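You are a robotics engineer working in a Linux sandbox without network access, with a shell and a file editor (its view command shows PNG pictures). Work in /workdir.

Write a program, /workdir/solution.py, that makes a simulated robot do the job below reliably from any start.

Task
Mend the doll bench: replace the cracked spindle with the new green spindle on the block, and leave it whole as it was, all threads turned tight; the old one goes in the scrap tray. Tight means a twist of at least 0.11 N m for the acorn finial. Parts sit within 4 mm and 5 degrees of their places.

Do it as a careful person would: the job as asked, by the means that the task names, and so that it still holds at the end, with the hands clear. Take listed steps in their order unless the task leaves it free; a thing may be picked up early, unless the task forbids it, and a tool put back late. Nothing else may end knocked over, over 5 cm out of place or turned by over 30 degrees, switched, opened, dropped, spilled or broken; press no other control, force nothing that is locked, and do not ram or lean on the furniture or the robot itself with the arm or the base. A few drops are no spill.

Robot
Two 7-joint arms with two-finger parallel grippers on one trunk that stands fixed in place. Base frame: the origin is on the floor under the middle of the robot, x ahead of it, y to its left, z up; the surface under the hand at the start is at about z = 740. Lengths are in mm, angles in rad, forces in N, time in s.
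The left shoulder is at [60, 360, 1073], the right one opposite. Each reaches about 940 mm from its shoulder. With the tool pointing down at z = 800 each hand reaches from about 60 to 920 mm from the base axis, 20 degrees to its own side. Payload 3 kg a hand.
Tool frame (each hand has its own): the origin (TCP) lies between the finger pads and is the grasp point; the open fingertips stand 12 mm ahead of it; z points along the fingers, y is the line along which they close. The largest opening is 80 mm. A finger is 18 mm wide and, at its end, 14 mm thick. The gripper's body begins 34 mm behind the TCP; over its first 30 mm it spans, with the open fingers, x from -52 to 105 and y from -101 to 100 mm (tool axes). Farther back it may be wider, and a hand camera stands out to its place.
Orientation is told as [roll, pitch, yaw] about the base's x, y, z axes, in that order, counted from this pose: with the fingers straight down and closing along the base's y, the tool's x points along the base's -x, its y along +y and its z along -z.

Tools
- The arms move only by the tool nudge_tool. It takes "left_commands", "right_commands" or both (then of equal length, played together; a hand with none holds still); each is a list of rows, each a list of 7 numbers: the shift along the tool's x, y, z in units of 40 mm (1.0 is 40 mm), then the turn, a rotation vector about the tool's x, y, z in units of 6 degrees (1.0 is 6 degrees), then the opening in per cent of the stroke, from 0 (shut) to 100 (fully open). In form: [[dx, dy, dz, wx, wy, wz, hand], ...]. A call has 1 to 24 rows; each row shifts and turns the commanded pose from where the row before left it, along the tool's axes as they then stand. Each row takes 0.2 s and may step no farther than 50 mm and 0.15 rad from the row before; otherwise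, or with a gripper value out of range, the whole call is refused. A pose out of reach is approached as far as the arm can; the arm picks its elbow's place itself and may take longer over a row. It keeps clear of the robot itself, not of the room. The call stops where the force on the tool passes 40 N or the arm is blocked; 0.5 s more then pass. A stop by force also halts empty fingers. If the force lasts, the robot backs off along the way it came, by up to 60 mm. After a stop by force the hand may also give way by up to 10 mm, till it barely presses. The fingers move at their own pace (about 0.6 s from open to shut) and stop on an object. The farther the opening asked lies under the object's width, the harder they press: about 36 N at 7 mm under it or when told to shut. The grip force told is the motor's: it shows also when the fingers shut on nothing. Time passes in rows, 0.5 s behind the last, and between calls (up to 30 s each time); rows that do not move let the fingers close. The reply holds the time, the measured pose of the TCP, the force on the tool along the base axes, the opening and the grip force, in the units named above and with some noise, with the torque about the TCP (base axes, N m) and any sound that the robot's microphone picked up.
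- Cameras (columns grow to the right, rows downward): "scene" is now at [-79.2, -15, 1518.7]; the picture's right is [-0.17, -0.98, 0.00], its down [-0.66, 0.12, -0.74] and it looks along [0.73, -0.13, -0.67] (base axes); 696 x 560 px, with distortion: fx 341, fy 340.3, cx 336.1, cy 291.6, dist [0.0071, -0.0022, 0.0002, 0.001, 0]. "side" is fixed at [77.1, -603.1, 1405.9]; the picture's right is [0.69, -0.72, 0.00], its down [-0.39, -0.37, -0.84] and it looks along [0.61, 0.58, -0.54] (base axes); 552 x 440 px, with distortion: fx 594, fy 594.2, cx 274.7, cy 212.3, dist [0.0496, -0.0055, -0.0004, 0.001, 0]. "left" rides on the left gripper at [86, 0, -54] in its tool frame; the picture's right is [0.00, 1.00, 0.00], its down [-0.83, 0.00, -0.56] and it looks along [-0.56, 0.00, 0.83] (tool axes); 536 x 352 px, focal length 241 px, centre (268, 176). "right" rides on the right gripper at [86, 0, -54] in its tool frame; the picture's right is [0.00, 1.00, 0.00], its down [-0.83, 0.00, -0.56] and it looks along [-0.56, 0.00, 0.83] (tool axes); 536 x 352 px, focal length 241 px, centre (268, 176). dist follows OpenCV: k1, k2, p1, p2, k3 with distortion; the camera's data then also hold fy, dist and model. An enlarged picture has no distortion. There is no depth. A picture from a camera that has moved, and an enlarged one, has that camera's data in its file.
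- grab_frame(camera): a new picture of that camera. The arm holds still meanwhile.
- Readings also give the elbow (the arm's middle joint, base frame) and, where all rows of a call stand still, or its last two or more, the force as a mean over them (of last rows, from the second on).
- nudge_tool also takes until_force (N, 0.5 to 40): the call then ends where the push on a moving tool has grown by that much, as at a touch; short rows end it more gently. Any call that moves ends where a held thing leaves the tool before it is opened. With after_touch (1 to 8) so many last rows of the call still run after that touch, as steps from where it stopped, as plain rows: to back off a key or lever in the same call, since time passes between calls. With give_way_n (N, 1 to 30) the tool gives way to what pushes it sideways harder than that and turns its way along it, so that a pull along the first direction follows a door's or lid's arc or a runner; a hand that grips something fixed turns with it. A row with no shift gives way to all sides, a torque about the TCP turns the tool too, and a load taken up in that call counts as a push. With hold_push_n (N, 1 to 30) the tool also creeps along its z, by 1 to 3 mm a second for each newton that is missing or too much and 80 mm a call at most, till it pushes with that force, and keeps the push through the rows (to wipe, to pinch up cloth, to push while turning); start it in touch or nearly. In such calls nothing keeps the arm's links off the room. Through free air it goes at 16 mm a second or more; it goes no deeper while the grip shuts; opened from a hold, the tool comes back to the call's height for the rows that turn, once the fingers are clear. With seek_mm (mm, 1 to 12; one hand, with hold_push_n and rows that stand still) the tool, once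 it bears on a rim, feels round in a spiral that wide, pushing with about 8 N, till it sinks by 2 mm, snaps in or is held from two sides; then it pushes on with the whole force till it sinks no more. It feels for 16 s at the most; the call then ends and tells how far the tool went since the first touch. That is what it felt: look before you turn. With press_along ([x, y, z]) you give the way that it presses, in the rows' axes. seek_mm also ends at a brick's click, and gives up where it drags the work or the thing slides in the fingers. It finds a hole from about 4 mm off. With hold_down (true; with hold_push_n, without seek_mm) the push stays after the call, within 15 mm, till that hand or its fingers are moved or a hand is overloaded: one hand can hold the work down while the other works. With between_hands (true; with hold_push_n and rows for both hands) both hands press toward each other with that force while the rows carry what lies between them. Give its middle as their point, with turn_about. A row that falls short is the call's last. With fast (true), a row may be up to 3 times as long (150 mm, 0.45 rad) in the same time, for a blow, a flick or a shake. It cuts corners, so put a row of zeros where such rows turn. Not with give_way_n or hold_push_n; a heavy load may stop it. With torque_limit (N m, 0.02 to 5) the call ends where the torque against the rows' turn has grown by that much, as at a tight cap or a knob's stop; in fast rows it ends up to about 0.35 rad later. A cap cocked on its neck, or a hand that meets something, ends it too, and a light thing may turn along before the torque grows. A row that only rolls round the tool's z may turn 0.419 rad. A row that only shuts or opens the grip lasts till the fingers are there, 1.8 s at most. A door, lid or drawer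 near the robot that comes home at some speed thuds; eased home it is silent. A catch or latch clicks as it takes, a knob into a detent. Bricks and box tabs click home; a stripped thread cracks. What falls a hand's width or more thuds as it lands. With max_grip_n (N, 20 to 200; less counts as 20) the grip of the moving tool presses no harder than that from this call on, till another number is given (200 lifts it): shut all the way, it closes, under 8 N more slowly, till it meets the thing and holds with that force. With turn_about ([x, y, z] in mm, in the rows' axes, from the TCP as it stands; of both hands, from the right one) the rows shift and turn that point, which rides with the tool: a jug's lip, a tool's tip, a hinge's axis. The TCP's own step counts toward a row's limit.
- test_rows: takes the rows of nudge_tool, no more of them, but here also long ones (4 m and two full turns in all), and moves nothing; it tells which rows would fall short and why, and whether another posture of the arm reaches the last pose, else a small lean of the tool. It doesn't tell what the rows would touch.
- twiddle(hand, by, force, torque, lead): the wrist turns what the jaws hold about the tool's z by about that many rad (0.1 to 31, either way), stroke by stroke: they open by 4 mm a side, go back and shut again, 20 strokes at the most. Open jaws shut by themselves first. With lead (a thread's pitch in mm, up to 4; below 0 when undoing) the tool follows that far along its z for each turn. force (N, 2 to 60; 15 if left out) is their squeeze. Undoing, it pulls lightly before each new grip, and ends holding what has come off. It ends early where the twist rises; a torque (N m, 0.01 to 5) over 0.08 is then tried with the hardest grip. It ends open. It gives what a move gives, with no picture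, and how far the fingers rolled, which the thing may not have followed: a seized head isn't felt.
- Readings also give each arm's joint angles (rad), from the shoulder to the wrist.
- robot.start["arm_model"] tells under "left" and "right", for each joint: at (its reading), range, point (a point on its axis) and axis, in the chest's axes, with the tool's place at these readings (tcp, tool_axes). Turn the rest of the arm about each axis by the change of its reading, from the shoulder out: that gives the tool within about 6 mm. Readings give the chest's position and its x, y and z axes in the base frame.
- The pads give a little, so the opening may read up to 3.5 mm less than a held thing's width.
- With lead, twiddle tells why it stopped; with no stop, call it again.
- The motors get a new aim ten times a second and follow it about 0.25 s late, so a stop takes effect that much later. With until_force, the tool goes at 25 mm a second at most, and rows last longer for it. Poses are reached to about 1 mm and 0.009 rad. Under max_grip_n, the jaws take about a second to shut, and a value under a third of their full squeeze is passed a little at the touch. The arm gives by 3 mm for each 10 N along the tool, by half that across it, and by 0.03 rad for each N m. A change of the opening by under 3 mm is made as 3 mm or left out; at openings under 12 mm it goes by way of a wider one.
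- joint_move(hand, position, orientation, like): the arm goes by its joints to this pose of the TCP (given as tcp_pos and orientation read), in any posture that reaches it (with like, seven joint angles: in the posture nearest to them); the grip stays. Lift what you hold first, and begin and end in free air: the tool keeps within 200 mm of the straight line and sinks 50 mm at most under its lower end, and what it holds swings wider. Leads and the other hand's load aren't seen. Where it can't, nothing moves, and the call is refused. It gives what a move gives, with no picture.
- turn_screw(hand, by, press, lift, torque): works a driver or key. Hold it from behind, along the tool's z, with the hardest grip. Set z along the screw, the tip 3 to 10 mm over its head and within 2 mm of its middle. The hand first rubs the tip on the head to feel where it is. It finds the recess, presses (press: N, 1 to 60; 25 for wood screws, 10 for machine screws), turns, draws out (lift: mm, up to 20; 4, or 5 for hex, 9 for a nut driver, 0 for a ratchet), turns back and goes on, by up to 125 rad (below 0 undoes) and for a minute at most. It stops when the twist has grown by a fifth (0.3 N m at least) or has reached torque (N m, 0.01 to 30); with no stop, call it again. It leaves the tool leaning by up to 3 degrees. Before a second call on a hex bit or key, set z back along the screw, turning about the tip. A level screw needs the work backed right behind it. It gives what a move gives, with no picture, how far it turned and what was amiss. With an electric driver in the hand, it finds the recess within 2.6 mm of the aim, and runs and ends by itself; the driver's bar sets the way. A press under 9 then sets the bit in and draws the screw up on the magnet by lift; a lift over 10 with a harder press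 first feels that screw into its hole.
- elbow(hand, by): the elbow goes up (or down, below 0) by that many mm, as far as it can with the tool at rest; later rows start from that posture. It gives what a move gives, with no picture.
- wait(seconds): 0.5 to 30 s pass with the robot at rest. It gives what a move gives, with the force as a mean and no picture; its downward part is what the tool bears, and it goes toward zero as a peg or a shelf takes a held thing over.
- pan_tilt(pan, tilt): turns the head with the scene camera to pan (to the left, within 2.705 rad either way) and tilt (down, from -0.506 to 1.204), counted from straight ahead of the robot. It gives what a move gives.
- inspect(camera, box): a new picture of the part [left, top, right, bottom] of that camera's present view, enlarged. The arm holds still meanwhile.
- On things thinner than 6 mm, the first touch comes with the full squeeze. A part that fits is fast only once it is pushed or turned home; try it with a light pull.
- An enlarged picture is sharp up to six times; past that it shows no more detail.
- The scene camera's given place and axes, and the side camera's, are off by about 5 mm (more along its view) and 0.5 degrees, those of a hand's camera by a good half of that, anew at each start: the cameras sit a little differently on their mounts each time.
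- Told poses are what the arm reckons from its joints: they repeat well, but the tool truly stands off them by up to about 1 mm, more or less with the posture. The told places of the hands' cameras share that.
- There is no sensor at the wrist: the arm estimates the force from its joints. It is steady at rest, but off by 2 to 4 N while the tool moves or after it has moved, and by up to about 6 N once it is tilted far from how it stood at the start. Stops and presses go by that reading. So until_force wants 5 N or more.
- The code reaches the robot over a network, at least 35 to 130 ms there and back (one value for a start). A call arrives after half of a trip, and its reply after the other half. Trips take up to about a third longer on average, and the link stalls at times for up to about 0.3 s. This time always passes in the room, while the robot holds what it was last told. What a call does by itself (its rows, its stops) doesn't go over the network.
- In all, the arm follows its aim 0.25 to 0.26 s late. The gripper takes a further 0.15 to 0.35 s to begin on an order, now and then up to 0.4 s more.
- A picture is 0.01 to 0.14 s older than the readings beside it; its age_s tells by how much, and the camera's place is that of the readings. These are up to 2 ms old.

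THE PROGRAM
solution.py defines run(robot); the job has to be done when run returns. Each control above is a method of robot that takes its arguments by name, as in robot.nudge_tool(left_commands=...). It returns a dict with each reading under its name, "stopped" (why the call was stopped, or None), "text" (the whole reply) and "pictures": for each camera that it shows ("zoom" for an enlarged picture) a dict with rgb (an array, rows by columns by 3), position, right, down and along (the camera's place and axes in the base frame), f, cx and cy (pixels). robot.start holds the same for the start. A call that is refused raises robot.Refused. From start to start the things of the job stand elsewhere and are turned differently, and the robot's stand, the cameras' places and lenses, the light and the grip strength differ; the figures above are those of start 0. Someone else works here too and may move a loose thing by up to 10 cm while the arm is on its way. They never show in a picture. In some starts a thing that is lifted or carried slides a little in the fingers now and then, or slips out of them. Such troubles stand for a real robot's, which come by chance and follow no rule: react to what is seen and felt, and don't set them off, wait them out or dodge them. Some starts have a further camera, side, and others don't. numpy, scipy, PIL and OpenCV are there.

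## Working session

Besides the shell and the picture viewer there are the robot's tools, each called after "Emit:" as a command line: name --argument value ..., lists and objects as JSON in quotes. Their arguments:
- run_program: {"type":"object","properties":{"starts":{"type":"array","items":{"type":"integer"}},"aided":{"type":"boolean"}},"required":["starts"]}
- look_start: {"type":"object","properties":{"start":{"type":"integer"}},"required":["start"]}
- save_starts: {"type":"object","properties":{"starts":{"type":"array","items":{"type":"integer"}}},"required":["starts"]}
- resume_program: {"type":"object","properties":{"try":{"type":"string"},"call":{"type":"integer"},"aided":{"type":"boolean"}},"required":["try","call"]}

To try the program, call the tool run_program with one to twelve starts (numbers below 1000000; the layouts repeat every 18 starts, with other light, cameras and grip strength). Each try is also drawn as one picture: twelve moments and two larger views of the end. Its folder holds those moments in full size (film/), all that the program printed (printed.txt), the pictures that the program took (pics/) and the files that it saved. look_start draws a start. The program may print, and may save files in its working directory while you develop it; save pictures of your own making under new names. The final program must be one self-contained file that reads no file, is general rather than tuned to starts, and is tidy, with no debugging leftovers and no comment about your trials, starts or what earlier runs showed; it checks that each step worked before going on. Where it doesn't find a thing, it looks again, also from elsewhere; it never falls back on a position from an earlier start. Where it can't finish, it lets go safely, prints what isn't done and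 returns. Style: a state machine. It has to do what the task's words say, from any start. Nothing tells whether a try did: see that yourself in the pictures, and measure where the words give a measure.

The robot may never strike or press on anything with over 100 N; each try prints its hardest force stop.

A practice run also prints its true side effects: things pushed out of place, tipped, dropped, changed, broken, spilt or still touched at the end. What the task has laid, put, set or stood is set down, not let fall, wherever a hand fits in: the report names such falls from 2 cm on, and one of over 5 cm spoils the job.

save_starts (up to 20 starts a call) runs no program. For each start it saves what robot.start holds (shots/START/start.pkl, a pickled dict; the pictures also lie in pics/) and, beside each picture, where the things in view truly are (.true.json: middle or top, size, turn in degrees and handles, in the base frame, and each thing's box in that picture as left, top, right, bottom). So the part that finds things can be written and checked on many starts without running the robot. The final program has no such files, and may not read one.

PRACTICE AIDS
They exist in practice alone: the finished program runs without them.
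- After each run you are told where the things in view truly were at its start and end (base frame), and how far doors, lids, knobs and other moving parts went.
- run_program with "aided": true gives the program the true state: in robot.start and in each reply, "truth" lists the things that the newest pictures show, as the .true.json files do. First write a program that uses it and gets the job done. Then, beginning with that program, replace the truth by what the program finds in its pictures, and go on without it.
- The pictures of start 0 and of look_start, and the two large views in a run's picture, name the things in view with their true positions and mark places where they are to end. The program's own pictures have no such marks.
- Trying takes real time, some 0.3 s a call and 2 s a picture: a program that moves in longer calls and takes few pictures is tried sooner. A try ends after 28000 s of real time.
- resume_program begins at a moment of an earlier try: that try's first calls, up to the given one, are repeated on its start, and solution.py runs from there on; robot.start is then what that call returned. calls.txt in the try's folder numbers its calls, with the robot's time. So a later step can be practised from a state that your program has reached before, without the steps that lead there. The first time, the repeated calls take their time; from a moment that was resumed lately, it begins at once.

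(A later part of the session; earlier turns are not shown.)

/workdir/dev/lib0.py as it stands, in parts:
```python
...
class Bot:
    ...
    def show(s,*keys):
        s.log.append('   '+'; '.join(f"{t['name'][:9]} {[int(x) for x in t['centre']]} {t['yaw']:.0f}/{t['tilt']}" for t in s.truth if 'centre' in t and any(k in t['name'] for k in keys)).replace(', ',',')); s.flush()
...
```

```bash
        forth = [grip @ turn("z", a * DEG) for a in np.linspace(35, -35, 7)]
        self.close_on(hand, finial, forth[0])
        stop = hand.follow(forth[1:])
        hand.open(33.6)
        if stop:
            raise Setback(f"the stroke was stopped: {stop}")

    def wring(self, grip):
        """Turns a finial that is down on the crest board until its twist is reached."""
        hand = self.worker
        for _ in range(3):
            self.lower_onto(hand, grip @ turn("z", -17 * DEG))
            reply = hand.call("twiddle", hand=hand.name, by=0.6, force=20, torque=TIGHT, lead=THREAD_PITCH)
            hand.aim, hand.opening = hand.pose, 33.6
            hand.move(raised(hand.aim, 62), 20)
            self.scene.look(hand)

    def spin(self, finial, way, turns):
        """Long strokes with a light grip, high enough for the fingers to pass over the arch."""
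        hand = self.worker
        place = (self.bench.pose @ finial.seat)[:3, 3] + 25 * UP
        hand.move(tool_pose(place, yaw_of(hand.aim)), 10, 30.4)
        ends = (hand.read("joint angles")[6] - hand.arm.limits[6] + (-0.25, 0.25)) * hand.arm.sign
        hand.go(hand.roll(hand.aim, way * min(way * ends)))
        start, stroke = hand.aim, np.ptp(ends)
        forth = hand.roll(start, way * stroke)
        for _ in range(int(np.ceil(turns * 2 * np.pi / stroke))):
            stop = hand.play([(where, 0.0) for where in [start, *forth, forth[-1]]], max_grip_n=20)
            if stop or abs(hand.width - finial.width) > 3.5:
                raise Setback(f"the fingers lost the finial: {stop or hand.width}")
            stop = hand.play([(where, 30.4) for where in [*forth[::-1], start]])
            if stop:
                raise Setback(f"the stroke was stopped: {stop}")
        middle = hand.arm.middle_yaw(place)
        along = middle + wrapped(2 * (heading(self.bench.pose[:3, 0]) - middle)) / 2
        hand.go(hand.roll(start, along - hand.arm.unwound_yaw(start)))
        hand.move(raised(hand.aim, 55), 25)

    # ---- the states

    def survey(self):
        scene = self.scene
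        for round_number in range(3):
            self.views = self.overview(round_number)
            if scene.search(self.bench, self.views):
                scene.track(self.bench, self.views, 5, [view.camera for view in self.views])
                if scene.search(scene.tray, self.views) & scene.search(scene.stand, self.views):
                    scene.map = TableMap(self.views, scene.solids())
                    toward = scene.new.pose[1, 3] - scene.tray.pose[1, 3]
                    self.worker, self.holder = sorted(self.hands, key=lambda h: -h.side * toward)
                    self.plan = Planner(scene, self.worker, self.holder)
                    return State.STUDY
        raise Setback("the bench, the tray or the new spindle isn't to be seen")

    def study(self):
        hand, scene = self.worker, self.scene
        self.rest(self.holder)
        goals = [self.plan.lookout(side * DEG, 45, 310) for side in (0, 90, 180, 270)]
        for goal in sorted((g for g in goals if g is not None), key=hand.arm.unwound_yaw, reverse=True):
            scene.travel(hand, goal, 60)
            self.views.append(scene.look(hand))
        cameras = [scene.head_camera] + [each.camera for each in self.hands]
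        if not (scene.track(self.bench, self.views, 12, cameras)
                and scene.track(scene.tray, self.views, 8) and scene.track(scene.new, self.views, 8)):
            return State.SURVEY
        scene.map = TableMap(self.views, scene.solids())
        scene.cracked = self.find_crack()
        scene.cracked.name = "cracked spindle"
        scene.cracked.rests = scene.new.rests = [LYING]
        scene.new.seat = scene.cracked.seat
        self.first_pose = self.bench.pose
        return State.TURN_BENCH

    def turn_bench(self):
        self.carry_bench(self.plan.work_pose())
        return State.TAKE_APART

    def take_apart(self):
        hand, scene = self.worker, self.scene
        part = hand.load or next((part for part in (*scene.finials, scene.crest, scene.rail)
                                  if part.base is self.bench), None)
        if part is None:
            return State.PULL
        if not hand.load:
            self.hold(self.plan.thread_spot)
            if part in scene.finials:
                grip = self.over_finial(part)
                if part.rest[2, 3] < ACORN_Z + 1:
                    self.loosen(part, grip)
                    part.put_on(self.bench, raised(part.seat, THREAD_LENGTH))
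                    self.spin(part, 1, THREAD_TURNS + 0.4)
                else:
                    self.spin(part, 1, 1.5)
            rest = part.rest
            self.take(hand, part, [grasp for grasp in part.grasps() if abs(grasp[1, 1]) > 0.99])
            start = hand.aim
            hand.reach(raised(start, 5), 2)
            if hand.resting_force() < -9:
                hand.reach(start, 2)
                hand.load = None
                part.put_on(self.bench, rest)
                raise Setback(f"the {part.name} doesn't come off")
            hand.move(raised(start, part.clear), 5)
        self.park(hand)
        return State.TAKE_APART

    def pull(self):
        hand, part = self.worker, self.scene.cracked
        self.hold(self.plan.pull_spot)
        self.take(hand, part, opening=24)
        for height in (3, 6, 9, 12, 24):
            hand.reach(at_height(hand.aim, TABLE_Z + SPINDLE_Z + 89 + height), 2)
            print("holder", self.holder.pose[:3, 3], self.holder.read("wrist_force"))
        self.scene.refind(self.bench, hand)
        hand.move(at_height(hand.aim, TABLE_Z + STUD_TOP + part.grip_z + 15), 20)
        return State.SCRAP

    def scrap(self):
        scene, part = self.scene, self.scene.cracked
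        hand = next((hand for hand in self.hands if hand.load), None)
        if hand is None:
            hand = max(self.hands, key=lambda each: self.plan.tray_laying(each, alone=True)[1])
            self.rest(self.worker if hand is self.holder else self.holder)
            self.take(hand, part, lying_grasps(), 30)
            hand.move(raised(hand.aim, 40), 10)
        other = self.worker if hand is self.holder else self.holder
        self.rest(other)
        laying, room = self.plan.tray_laying(hand)
        if room < self.plan.tray_laying(other, alone=True)[1] - 7:
            self.lay(hand, self.plan.handover_laying(hand, other))
            scene.refind(part, hand)
            return State.SCRAP
        if room < 0:
            raise Setback("the tray is out of reach")
        scene.travel(hand, raised(laying.arc[0], 90))
        scene.refind(scene.tray, hand)
        self.lay(hand, self.plan.tray_laying(hand)[0], scene.tray)
        scene.refind(part, hand)
        if hand is self.holder:
            self.rest(hand)
        return State.BUILD

    def build(self):
        hand, scene = self.worker, self.scene
        part = next((part for part in (scene.new, scene.rail, scene.crest, *scene.finials[::-1])
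                     if part.base is not self.bench), None)
        if part is None:
            return State.TIGHTEN
        if not hand.load:
            self.watch()
            self.take(hand, part)
            hand.move(raised(hand.aim, 25), 5)
        self.fit_part(part, raised(part.seat, THREAD_LENGTH * (part in scene.finials)))
        return State.BUILD

    def tighten(self):
        for finial in self.scene.finials:
            if finial.rest[2, 3] > ACORN_Z + 1:
                self.hold(self.plan.thread_spot)
                self.over_finial(finial)
                self.spin(finial, -1, THREAD_TURNS + 1.4)
                finial.put_on(self.bench, finial.seat)
                self.wring(self.over_finial(finial))
        view = self.watch()
        for part in self.bench.riders:
            self.scene.misfit(part, view)
        self.rest(self.holder)
        return State.TURN_BACK

    def turn_back(self):
        self.carry_bench(self.first_pose)
        return State.CHECK

    def check(self):
        self.rest(self.worker)
        return State.DONE


def run(robot):
    Job(robot).run()
E
python3 - <<'E'
p='/workdir/dev/debug.py'; s=open(p).read()
a=s.index('_view=Job.view_of'); b=s.index('_fit=fit')
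s=s[:a]+'''_view=Scene.view_of
def view_of(self,camera,picture,hand):
    v=_view(self,camera,picture,hand); DBG['pics']+=1
    rec=dict(picture=dict(picture,rgb=cv2.imencode('.png',picture['rgb'])[1]),hand=hand and hand.name,truth=DBG.get('last'),error=v.camera.error.copy(),
        fingers=hand and (hand.width,hand.pose),balls=[b for o in self.hands if o is not hand for b in zip(*o.balls_now())],
        loads=[(h.load and self.things.index(h.load),h.grip,h.bias,h.pose) for h in self.hands],
        things=[(t.name,t.pose,getattr(t,'base',None) and self.things.index(t.base),getattr(t,'rest',None)) for t in self.things])
    pickle.dump(rec,open(f"v{DBG['n']:04d}.pkl",'wb'))
    print(f"  {DBG['n']} view {hand and hand.name}")
    return v
Scene.view_of=view_of
'''+s[b:]
s=s.replace('_track=Job.track','_track=Scene.track').replace('Job.track=track','Scene.track=track')
a=s.index('_grip=Job.check_grip'); b=s.index('def dump(job)')
s=s[:a]+'''_grip=Scene.fit_in_hand
def fit_in_hand(self,hand,g,view,*a,**k):
    part=hand.load; out=_grip(self,hand,g,view,*a,**k); r=DBG['fit']; d=np.linalg.inv(hand.pose)@r.pose
    msg=f"    grip {part.name} s{r.support:.2f} n{r.count} shift {d[:3,3]} turn {Rotation.from_matrix(d[:3,:3]).as_rotvec(degrees=True)}"
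    if DBG.get('last'):
        c=apply(hand.pose@hand.grip,(part.boxes[:,0].min(0)+part.boxes[:,1].max(0))/2)
        t=min((t for t in DBG['last'] if 'centre' in t),key=lambda t:np.linalg.norm(c-t['centre']),default=None)
        if t: msg+=f" ERR(before,tool) {hand.pose[:3,:3].T@(c-t['centre'])} {short(t)}"
    print(msg); return out
Scene.fit_in_hand=fit_in_hand
_search=Scene.search
def search(self,thing,*a,**k):
    ok=_search(self,thing,*a,**k); print(f"    search {thing.name} ok={ok} s{DBG.get('found')} {thing.pose[:3,3] if ok else ''}"); return ok
Scene.search=search
_find=find
def find(*a,**k):
    r=_find(*a,**k); DBG['found']=round(r.support,2); return r
'''+s[b:]
s=s.replace("(Job,Hand,Arm,Camera,Thing,Room,TableMap)","(Job,Hand,Arm,Camera,Thing,Room,TableMap,Planner)")
s=s.replace("_call=Hand.call\ndef call(self,control,**k):","_call=Hand.call\ndef call(self,control,/,**k):")
s=s.replace("extra=[l[:150]","extra=[l[:260]")
open(p,'w').write(s)
p='/workdir/dev/off.py'; s=open(p).read()
s=s[:s.index('def rec_view')].replace('job.room','job.scene')+'''def rec_view(run,n,job):
    r=pickle.load(open(f'/workdir/runs/{run}/v{n:04d}.pkl','rb')); p=dict(r['picture']); p['rgb']=cv2.imdecode(p['rgb'],1)
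    cam=object.__new__(Camera); cam.error=r['error']; sc=job.scene
    v=View(cam,p,placed(finger_solids(r['fingers'][0]),r['fingers'][1]) if r['fingers'] else [],r['balls'])
    for t,(name,ps,base,rest) in zip(sc.things,r['things']): t.pose=ps; t.riders=[]
    for t,(name,ps,base,rest) in zip(sc.things,r['things']):
        if isinstance(t,Part):
            t.base=None if base is None else sc.things[base]; t.rest=rest
            if t.base: t.base.riders.append(t)
    for h,(l,g,b,ps) in zip(job.hands,r['loads']):
        h.load=None if l is None else sc.things[l]; h.grip=g; h.bias=b; h.aim=ps
        h.readings[h.name+'_tcp_pos']=ps[:3,3]; h.readings[h.name+'_orientation']=Rotation.from_matrix(ps[:3,:3]*(-1,1,-1)).as_euler('xyz')
    return v,p['rgb'],r
'''
open(p,'w').write(s)
p='/workdir/dev/vt.py'; s=open(p).read()
s=s.replace("cv2.resize(view.masked,","cv2.resize(view.masked.astype(np.uint8),"); open(p,'w').write(s)
E
cat > dev/show.py <<'E'
"""show.py run n n n : overlays of the things as believed"""
exec(open('/workdir/dev/off.py').read())
run=sys.argv[1]; job=state(run); ims=[]
for n in sys.argv[2:]:
    v,rgb,r=rec_view(run,int(n),job); sol=job.scene.solids()
    for h in job.hands:
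        if h.load: sol+=placed(h.load.shape,h.pose@h.grip)
    im=overlay(v,rgb,sol,s=min(700/rgb.shape[1],460/rgb.shape[0])); cv2.putText(im,n,(5,20),0,0.7,(255,255,255),2); ims.append(im)
cv2.imwrite('/workdir/pics/show.png',grid(ims,2))
E
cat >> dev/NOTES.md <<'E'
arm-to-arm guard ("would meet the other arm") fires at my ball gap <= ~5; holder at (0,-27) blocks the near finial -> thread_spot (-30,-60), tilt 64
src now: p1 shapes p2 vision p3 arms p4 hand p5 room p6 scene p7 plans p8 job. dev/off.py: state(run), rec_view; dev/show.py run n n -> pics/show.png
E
sed -i 's/def call(self, control, \*\*arguments)/def call(self, control, \/, **arguments)/' dev/src/p4_hand.py
python3 dev/build.py; python3 -m pyflakes solution.py 2>&1 | head; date
```

```text
python3.13: No module named pyflakes
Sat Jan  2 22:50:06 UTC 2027
```

Emit:
run_program --starts '[0,13]' --aided true

```text
start 0: the program ran to its end; ended at 144 s after 64 calls; force stops 0; side effects: doll seat is still touched; picture: runs/020_start0/film.png
truly, at the start (base frame, mm): doll bench seat middle [657.0, -183.0, 841.0], turned -39.0 degrees; green spindle middle [638.0, -126.0, 857.0], turned -39.0 degrees; green spindle middle [665.0, -147.0, 857.0], turned -39.0 degrees; green spindle middle [636.0, -427.0, 806.0], turned -113.0 degrees; green spindle middle [717.0, -190.0, 857.0], turned -39.0 degrees; spindle rail middle [678.0, -158.0, 907.0], turned -39.0 degrees; yellow crest board middle [678.0, -158.0, 933.0], turned -39.0 degrees; acorn finial middle [610.0, -103.0, 946.0], turned -39.0 degrees; acorn finial middle [746.0, -214.0, 946.0], turned -39.0 degrees; cracked spindle middle [691.0, -169.0, 857.0], turned -39.0 degrees; doll scrap top [668.0, 129.0, 744.0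], turned -57.0 degrees; scrap tray middle [668.0, 129.0, 756.0], turned -57.0 degrees
truly, at the end (base frame, mm): doll bench seat middle [638.0, -183.0, 841.0], turned -160.0 degrees; green spindle middle [697.0, -196.0, 857.0], turned -160.0 degrees; green spindle middle [665.0, -208.0, 857.0], turned -160.0 degrees; green spindle middle [636.0, -427.0, 806.0], turned -113.0 degrees; green spindle middle [601.0, -231.0, 857.0], turned -160.0 degrees; spindle rail middle [649.0, -214.0, 907.0], turned -160.0 degrees; yellow crest board middle [649.0, -214.0, 933.0], turned -160.0 degrees; acorn finial middle [732.0, -184.0, 952.0], turned 135.0 degrees; acorn finial middle [566.0, -244.0, 946.0], turned -160.0 degrees; cracked spindle middle [633.0, -219.0, 857.0], turned -160.0 degrees; doll scrap top [668.0, 129.0, 744.0], turned -57.0 degrees; leaflet middle [915.0, -72.0, 873.0], turned -95.0 degrees; scrap tray middle [668.0, 129.0, 756.0], turned -57.0 degrees; block middle [625.0, -452.0, 752.0], turned -113.0 degrees
Trying to take off the finials, the crest board and the rail: the bench isn't where it was.
Trying to take off the finials, the crest board and the rail: the bench isn't where it was.

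start 13: the program ran to its end; ended at 364 s after 178 calls; force stops 0; side effects: doll cracked is still touched; picture: runs/020_start13/film.png
truly, at the start (base frame, mm): doll bench seat middle [687.0, 73.0, 841.0], turned -82.0 degrees; green spindle middle [712.0, 128.0, 857.0], turned -82.0 degrees; green spindle middle [716.0, 94.0, 857.0], turned -82.0 degrees; green spindle middle [600.0, -206.0, 806.0], turned -80.0 degrees; green spindle middle [726.0, 27.0, 857.0], turned -82.0 degrees; spindle rail middle [719.0, 77.0, 907.0], turned -82.0 degrees; yellow crest board middle [719.0, 77.0, 933.0], turned -82.0 degrees; acorn finial middle [707.0, 165.0, 946.0], turned -82.0 degrees; acorn finial middle [731.0, -10.0, 946.0], turned -82.0 degrees; cracked spindle middle [721.0, 61.0, 857.0], turned -82.0 degrees; doll scrap top [854.0, 132.0, 744.0], turned -176.0 degrees; block middle [605.0, -233.0, 752.0], turned -80.0 degrees
truly, at the end (base frame, mm): doll bench seat middle [648.0, -8.0, 841.0], turned 171.0 degrees; green spindle middle [693.0, -48.0, 857.0], turned 171.0 degrees; green spindle middle [659.0, -43.0, 857.0], turned 171.0 degrees; green spindle middle [600.0, -206.0, 806.0], turned -80.0 degrees; green spindle middle [592.0, -32.0, 857.0], turned 171.0 degrees; spindle rail middle [700.0, -400.0, 746.0], turned -150.0 degrees; yellow crest board middle [754.0, -285.0, 760.0], turned -150.0 degrees; acorn finial middle [741.0, -200.0, 756.0], turned 119.0 degrees; acorn finial middle [680.0, -200.0, 756.0], turned 104.0 degrees; cracked spindle middle [619.0, 146.0, 746.0], turned -156.0 degrees; doll scrap top [854.0, 132.0, 744.0], turned -176.0 degrees; scrap tray middle [854.0, 132.0, 756.0], turned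 -176.0 degrees; red jar middle [625.0, 570.0, 755.0], turned -90.0 degrees; blue jar middle [725.0, 560.0, 755.0], turned -90.0 degrees; block middle [605.0, -233.0, 752.0], turned -80.0 degrees; flask middle [826.0, 557.0, 751.0], turned -82.0 degrees
Trying to take off the finials, the crest board and the rail: the crest board isn't where it was.
Trying to lay the cracked spindle in the tray: laying the spindle down was stopped: stopped in row 14 (right hand): the held thing left the tool; the commanded pose is now the measured one.
```

```bash
cd /workdir; cat > dev/lg.sh <<'E'
#!/bin/bash
# lg.sh run from to : compact log between call numbers
awk -v a=$2 -v b=$3 '/^  [0-9]+ /{n=$1} n>=a&&n<=b' /workdir/runs/$1/log.txt | sed -E 's/ q\[[^]]*\]//; s/ +/ /g; s/\[ /[/g; s/ nudge//; s/ view (left|right|None)$/ V/; s/ ok=True//; s/ at \[[^]]*\]//' | cut -c1-${W:-170}
E
chmod +x dev/lg.sh; grep -E "track|grip|Try" runs/020_start0/log.txt | tail -5 | cut -c1-150; grep -n -B3 "Trying to take" runs/020_start13/log.txt | cut -c1-170; dev/lg.sh 020_start13 140 180
```

```text
    track bench ok=True s0.63 n171 at [ 648.46 -213.06  740.  ] moved [-0.16 -0.87  0.  ] -0.83 ERR [ 0.29 -0.82] -0.71
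    track bench ok=False s0.44 n158 at [ 648.46 -213.06  740.  ] moved [0. 0. 0.] 0.00 ERR [ 0.29 -0.82] -0.71
Trying to take off the finials, the crest board and the rail: the bench isn't where it was.
    track bench ok=False s0.42 n160 at [ 648.46 -213.06  740.  ] moved [0. 0. 0.] 0.00 ERR [ 0.29 -0.82] -0.71
Trying to take off the finials, the crest board and the rail: the bench isn't where it was.
163-  133 nudge r t289 n6 [752.8,-284.8,825.2] y30.0 t-0.2 F[2.5,1.8,-1.4] Tz0.13 w31.1 g0.1 q[0.15,0.77,-0.04,1.59,0.04,0.78,-0.44]  
164-  134 view right
165-    track crest board ok=False s0.49 n230 at [ 760. -280.  740.] moved [0. 0. 0.] 0.00 ERR [6. 5. 0.] yellow crest [754,-285,760] -150/0
166:Trying to take off the finials, the crest board and the rail: the crest board isn't where it was.
 140 r t299 n2 [643.2,-40.5,915.5] y-9.0 t0.2 F[0.9,-0.5,1.0] Tz0.18 w21.1 g27.6 
 141 V
 grip rail s0.82 n94 shift [-0. -0.12 0.5 ] turn [0.01 0.38 0.1 ] ERR(before,tool) [-1.01 -0.35 -0. ] spindle rail [642,-40,907] 171/0
 142 r t301 n4 [642.8,-40.3,919.9] y-9.0 t0.2 F[1.2,-1.0,-2.1] Tz0.14 w21.1 g27.0 
 143 wait r t302 n0 [642.8,-40.3,919.7] y-9.0 t0.2 F[1.5,-0.9,-2.1] Tz0.16 w21.1 g26.8 
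 144 r t304 n10 [642.4,-40.4,963.6] y-9.0 t0.2 F[1.6,1.7,-2.2] Tz0.1 w21.1 g26.8 
 145 r t309 n18 [700.0,-399.7,784.7] y29.6 t0.0 F[1.3,0.9,-1.6] Tz0.2 w21.1 g26.9 
 146 V
 grip rail s0.99 n158 shift [-0.01 0.17 -1.05] turn [-0.01 -0.03 -0.04] ERR(before,tool) [-0.79 -0.23 -0.2 ] spindle rail [699,-400,776] -150/0
 147 r t310 n4 [699.8,-400.1,761.5] y30.1 t0.0 F[-0.3,1.1,-1.4] Tz0.32 w21.1 g26.9 
 148 r t312 n4 [700.3,-399.8,754.5] y30.1 t0.0 F[-0.2,1.2,2.2] Tz0.19 w21.1 g27.1 
 149 r t313 n1 [699.9,-400.0,752.8] y30.1 t-0.1 F[0.4,2.0,0.1] Tz0.09 w35.1 g0.1 
 150 r t315 n6 [700.2,-399.9,815.2] y30.1 t-0.1 F[0.7,0.8,-1.9] Tz0.12 w35.1 g0.1 
 151 V
 track rail s1.00 n298 moved [-0.48 0.05 0. ] 0.04 ERR [0.44 0.19 0. ] spindle rail [700,-400,746] -150/0
== take_apart after call 151 t=315.0 cpu=13
== pull after call 151 t=315.0 cpu=13
 152 l t317 n5 [681.5,15.6,830.8] y-100.2 t-63.9 F[-0.4,2.2,1.4] Tz0.15 w24.2 g0.0 
 153 l t318 n5 [644.1,-13.5,830.1] y-99.1 t-62.9 F[1.3,2.6,1.0] Tz0.05 w24.2 g0.0 
 154 l t320 n3 [647.5,-13.9,845.2] y-99.0 t-64.1 F[0.2,2.6,0.3] Tz0.07 w24.2 g0.1 
 155 l t321 n5 [647.6,-13.6,830.9] y-99.0 t-64.1 F[0.1,2.9,0.5] Tz0.18 w24.2 g0.1 
 156 l t322 n3 [649.2,-15.1,829.0] y-99.2 t-65.0 F[-4.1,3.8,26.1] Tz0.05 w25.1 g2.2 
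 157 r t326 n17 [625.6,-37.4,954.3] y21.1 t0.1 F[1.0,1.1,-2.0] Tz0.21 w24.2 g0.1 
 158 V
 track bench s0.86 n179 moved [0.65 -0.94 0. ] -0.07 ERR [0.17 -0.14] 0.01
 159 r t329 n7 [625.3,-36.5,892.4] y21.1 t0.1 F[-1.4,4.2,0.6] Tz0.12 w24.2 g0.1 
 160 r t330 n2 [625.6,-36.7,892.8] y21.1 t0.0 F[-0.3,3.7,1.2] Tz0.16 w9.8 g27.1 
 161 V
 grip cracked spindle s0.36 n36 shift [-0.12 0.04 -0.25] turn [-0. -0.21 0. ] ERR(before,tool) [-0.54 -0.01 -0. ] cracked spin [625,-37,857] 171/1
 162 r t332 n3 [625.2,-37.0,892.9] y21.1 t0.2 F[-2.0,4.3,-6.2] Tz0.16 w9.8 g26.7 
holder [648.9 -15.8 829. ] [-4.5 4.3 28.6]
 163 r t333 n3 [625.9,-37.1,895.1] y21.1 t0.2 F[-1.6,3.7,-10.9] Tz0.14 w9.7 g27.1 
holder [648.9 -15.8 829. ] [-4.5 4.2 28.7]
 164 r t334 n3 [625.3,-37.3,898.0] y21.1 t0.1 F[-1.3,4.0,-11.9] Tz0.24 w9.7 g27.3 
holder [648.9 -15.8 829. ] [-4.6 4.3 28.7]
 165 r t335 n3 [625.8,-37.2,900.5] y21.1 t0.2 F[-0.7,3.6,-13.4] Tz0.27 w9.7 g26.7 
holder [648.9 -15.8 829. ] [-4.5 4.3 28.7]
 166 r t338 n8 [625.5,-36.4,915.9] y21.1 t0.1 F[0.4,2.0,-1.1] Tz0.1 w9.7 g27.0 
holder [648.9 -15.7 829. ] [-4.1 4.2 28.3]
 167 V
 grip cracked spindle s1.00 n36 shift [-0.59 -0.02 0.68] turn [0.1 -0.17 -0. ] ERR(before,tool) [-0.48 0.38 -0.1 ] cracked spin [625,-37,880] 171/0
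 track bench s0.91 n184 moved [-0.31 -0.01 0. ] 0.01 ERR [-0.17 -0.24] -0.02
 168 r t340 n8 [625.7,-36.5,1044.7] y21.1 t0.1 F[2.3,1.6,-3.1] Tz0.23 w9.7 g27.6 
== scrap after call 168 t=339.9 cpu=13
 169 l t342 n5 [647.2,-14.0,830.1] y-99.2 t-64.3 F[0.8,2.4,0.3] Tz0.01 w24.2 g0.1 
 170 l t343 n5 [656.7,60.5,832.4] y-99.0 t-62.8 F[-0.5,1.3,-0.2] Tz0.13 w24.2 g0.1 
 171 l t344 n3 [658.3,58.7,844.7] y-98.9 t-64.1 F[0.4,1.5,-0.2] Tz-0.08 w24.2 g0.1 
 172 l t346 n5 [664.8,99.0,944.6] y-98.9 t-64.1 F[0.3,2.0,0.5] Tz0.1 w24.2 g0.0 
 173 l t350 n16 [398.1,430.2,1176.8] y0.2 t-0.2 F[0.2,1.2,-1.0] Tz-0.14 w24.2 g0.0 
 174 l t351 n2 [400.5,430.2,1180.8] y0.1 t-0.2 F[0.0,1.5,-0.4] Tz-0.15 w24.2 g0.2 
 175 r t357 n20 [625.6,129.3,867.0] y-240.1 t26.8 F[0.1,2.5,-0.4] Tz0.15 w9.7 g26.9 
 176 r t359 n5 [625.2,129.7,827.6] y-240.1 t26.9 F[0.4,0.7,-0.4] Tz0.25 w9.7 g26.8 
 177 r t360 n2 [627.1,128.9,827.7] y-240.1 t26.9 F[-1.1,0.8,-1.6] Tz0.23 w9.7 g27.0 
 178 r t364 n14 [604.5,172.4,763.2] y-239.8 t0.0 F[0.1,0.2,2.5] Tz0.19 w0.0 g20.9 stopped in row 14 (right hand): the held thing left the tool; the commanded pose is now 
Trying to lay the cracked spindle in the tray: laying the spindle down was stopped: stopped in row 14 (right hand): the held thing left the tool; the commanded pose is no
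```

```bash
cd /workdir; dev/lg.sh 020_start13 118 134; n=$(grep -B1 "ok=False" runs/020_start0/log.txt | head -1 | awk '{print $1}'); python3 dev/show.py 020_start0 $n; cp pics/show.png pics/a.png; python3 dev/show.py 020_start13 129 134 161; python3 -c "
import cv2,numpy as np
a=cv2.imread('pics/a.png');b=cv2.imread('pics/show.png');h=min(a.shape[0],b.shape[0]//2);b[-h:,700:1400]=a[:h,:700];cv2.imwrite('pics/show.png',b)"
```

```text
 118 V
 track finial s1.00 n92 moved [0.89 0.22 0. ] 0.00 ERR [0.87 -0.26 -0.7 ] acorn finial [680,-200,756] 104/0
== take_apart after call 118 t=266.4 cpu=12
 119 r t270 n13 [643.3,-40.6,1000.2] y-9.1 t0.2 F[0.9,1.7,0.1] Tz0.15 w33.7 g0.2 
 120 V
 track bench s0.53 n222 moved [0.46 -0.29 0. ] -0.05 ERR [-0.02 0.2 ] 0.05
 121 r t272 n7 [643.2,-39.9,937.7] y-9.1 t0.2 F[3.6,2.6,-2.2] Tz0.2 w33.7 g0.0 
 122 r t273 n2 [642.8,-40.0,938.2] y-9.1 t0.2 F[3.3,2.4,-1.2] Tz0.27 w17.1 g27.2 
 123 V
 grip crest board s0.70 n157 shift [-14.01 -0.06 7.9 ] turn [0.04 4.91 0.02] ERR(before,tool) [-0.4 0.15 -0. ] yellow crest [642,-40,933] 171/0
 124 r t275 n4 [643.0,-39.7,942.7] y-9.1 t0.2 F[1.0,0.9,-3.4] Tz0.23 w17.1 g27.6 
 125 wait r t276 n0 [643.0,-39.7,942.7] y-9.1 t0.2 F[1.1,0.8,-3.4] Tz0.25 w17.1 g27.7 
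 126 r t278 n8 [643.5,-39.5,974.5] y-9.1 t0.2 F[0.0,2.5,-4.6] Tz0.13 w17.1 g26.6 
 127 r t279 n2 [642.0,-40.8,973.1] y-9.1 t0.2 F[1.1,2.8,-3.3] Tz0.21 w17.1 g26.8 
 128 r t284 n16 [759.7,-279.9,794.3] y29.6 t-0.4 F[1.5,0.5,-2.2] Tz0.18 w17.1 g27.3 
 129 V
 grip crest board s0.93 n164 shift [-8.21 -0.13 -0.14] turn [-0.08 -0.03 0.09] ERR(before,tool) [0.55 0.21 -0.1 ] yellow crest [760,-280,789] -150/1
 130 r t285 n4 [753.3,-285.0,772.2] y30.0 t-0.1 F[1.5,2.6,-1.3] Tz0.18 w17.1 g26.9 
 131 r t287 n4 [753.9,-284.7,765.3] y30.0 t-0.1 F[1.5,1.7,2.7] Tz0.18 w17.1 g27.0 
 132 r t288 n1 [753.3,-284.9,762.7] y30.0 t-0.1 F[2.1,1.2,-0.1] Tz0.11 w31.1 g0.0 
 133 r t289 n6 [752.8,-284.8,825.2] y30.0 t-0.2 F[2.5,1.8,-1.4] Tz0.13 w31.1 g0.1 
 134 V
 track crest board ok=False s0.49 n230 moved [0. 0. 0.] 0.00 ERR [6. 5. 0.] yellow crest [754,-285,760] -150/0
Trying to take off the finials, the crest board and the rail: the crest board isn't where it was.
```

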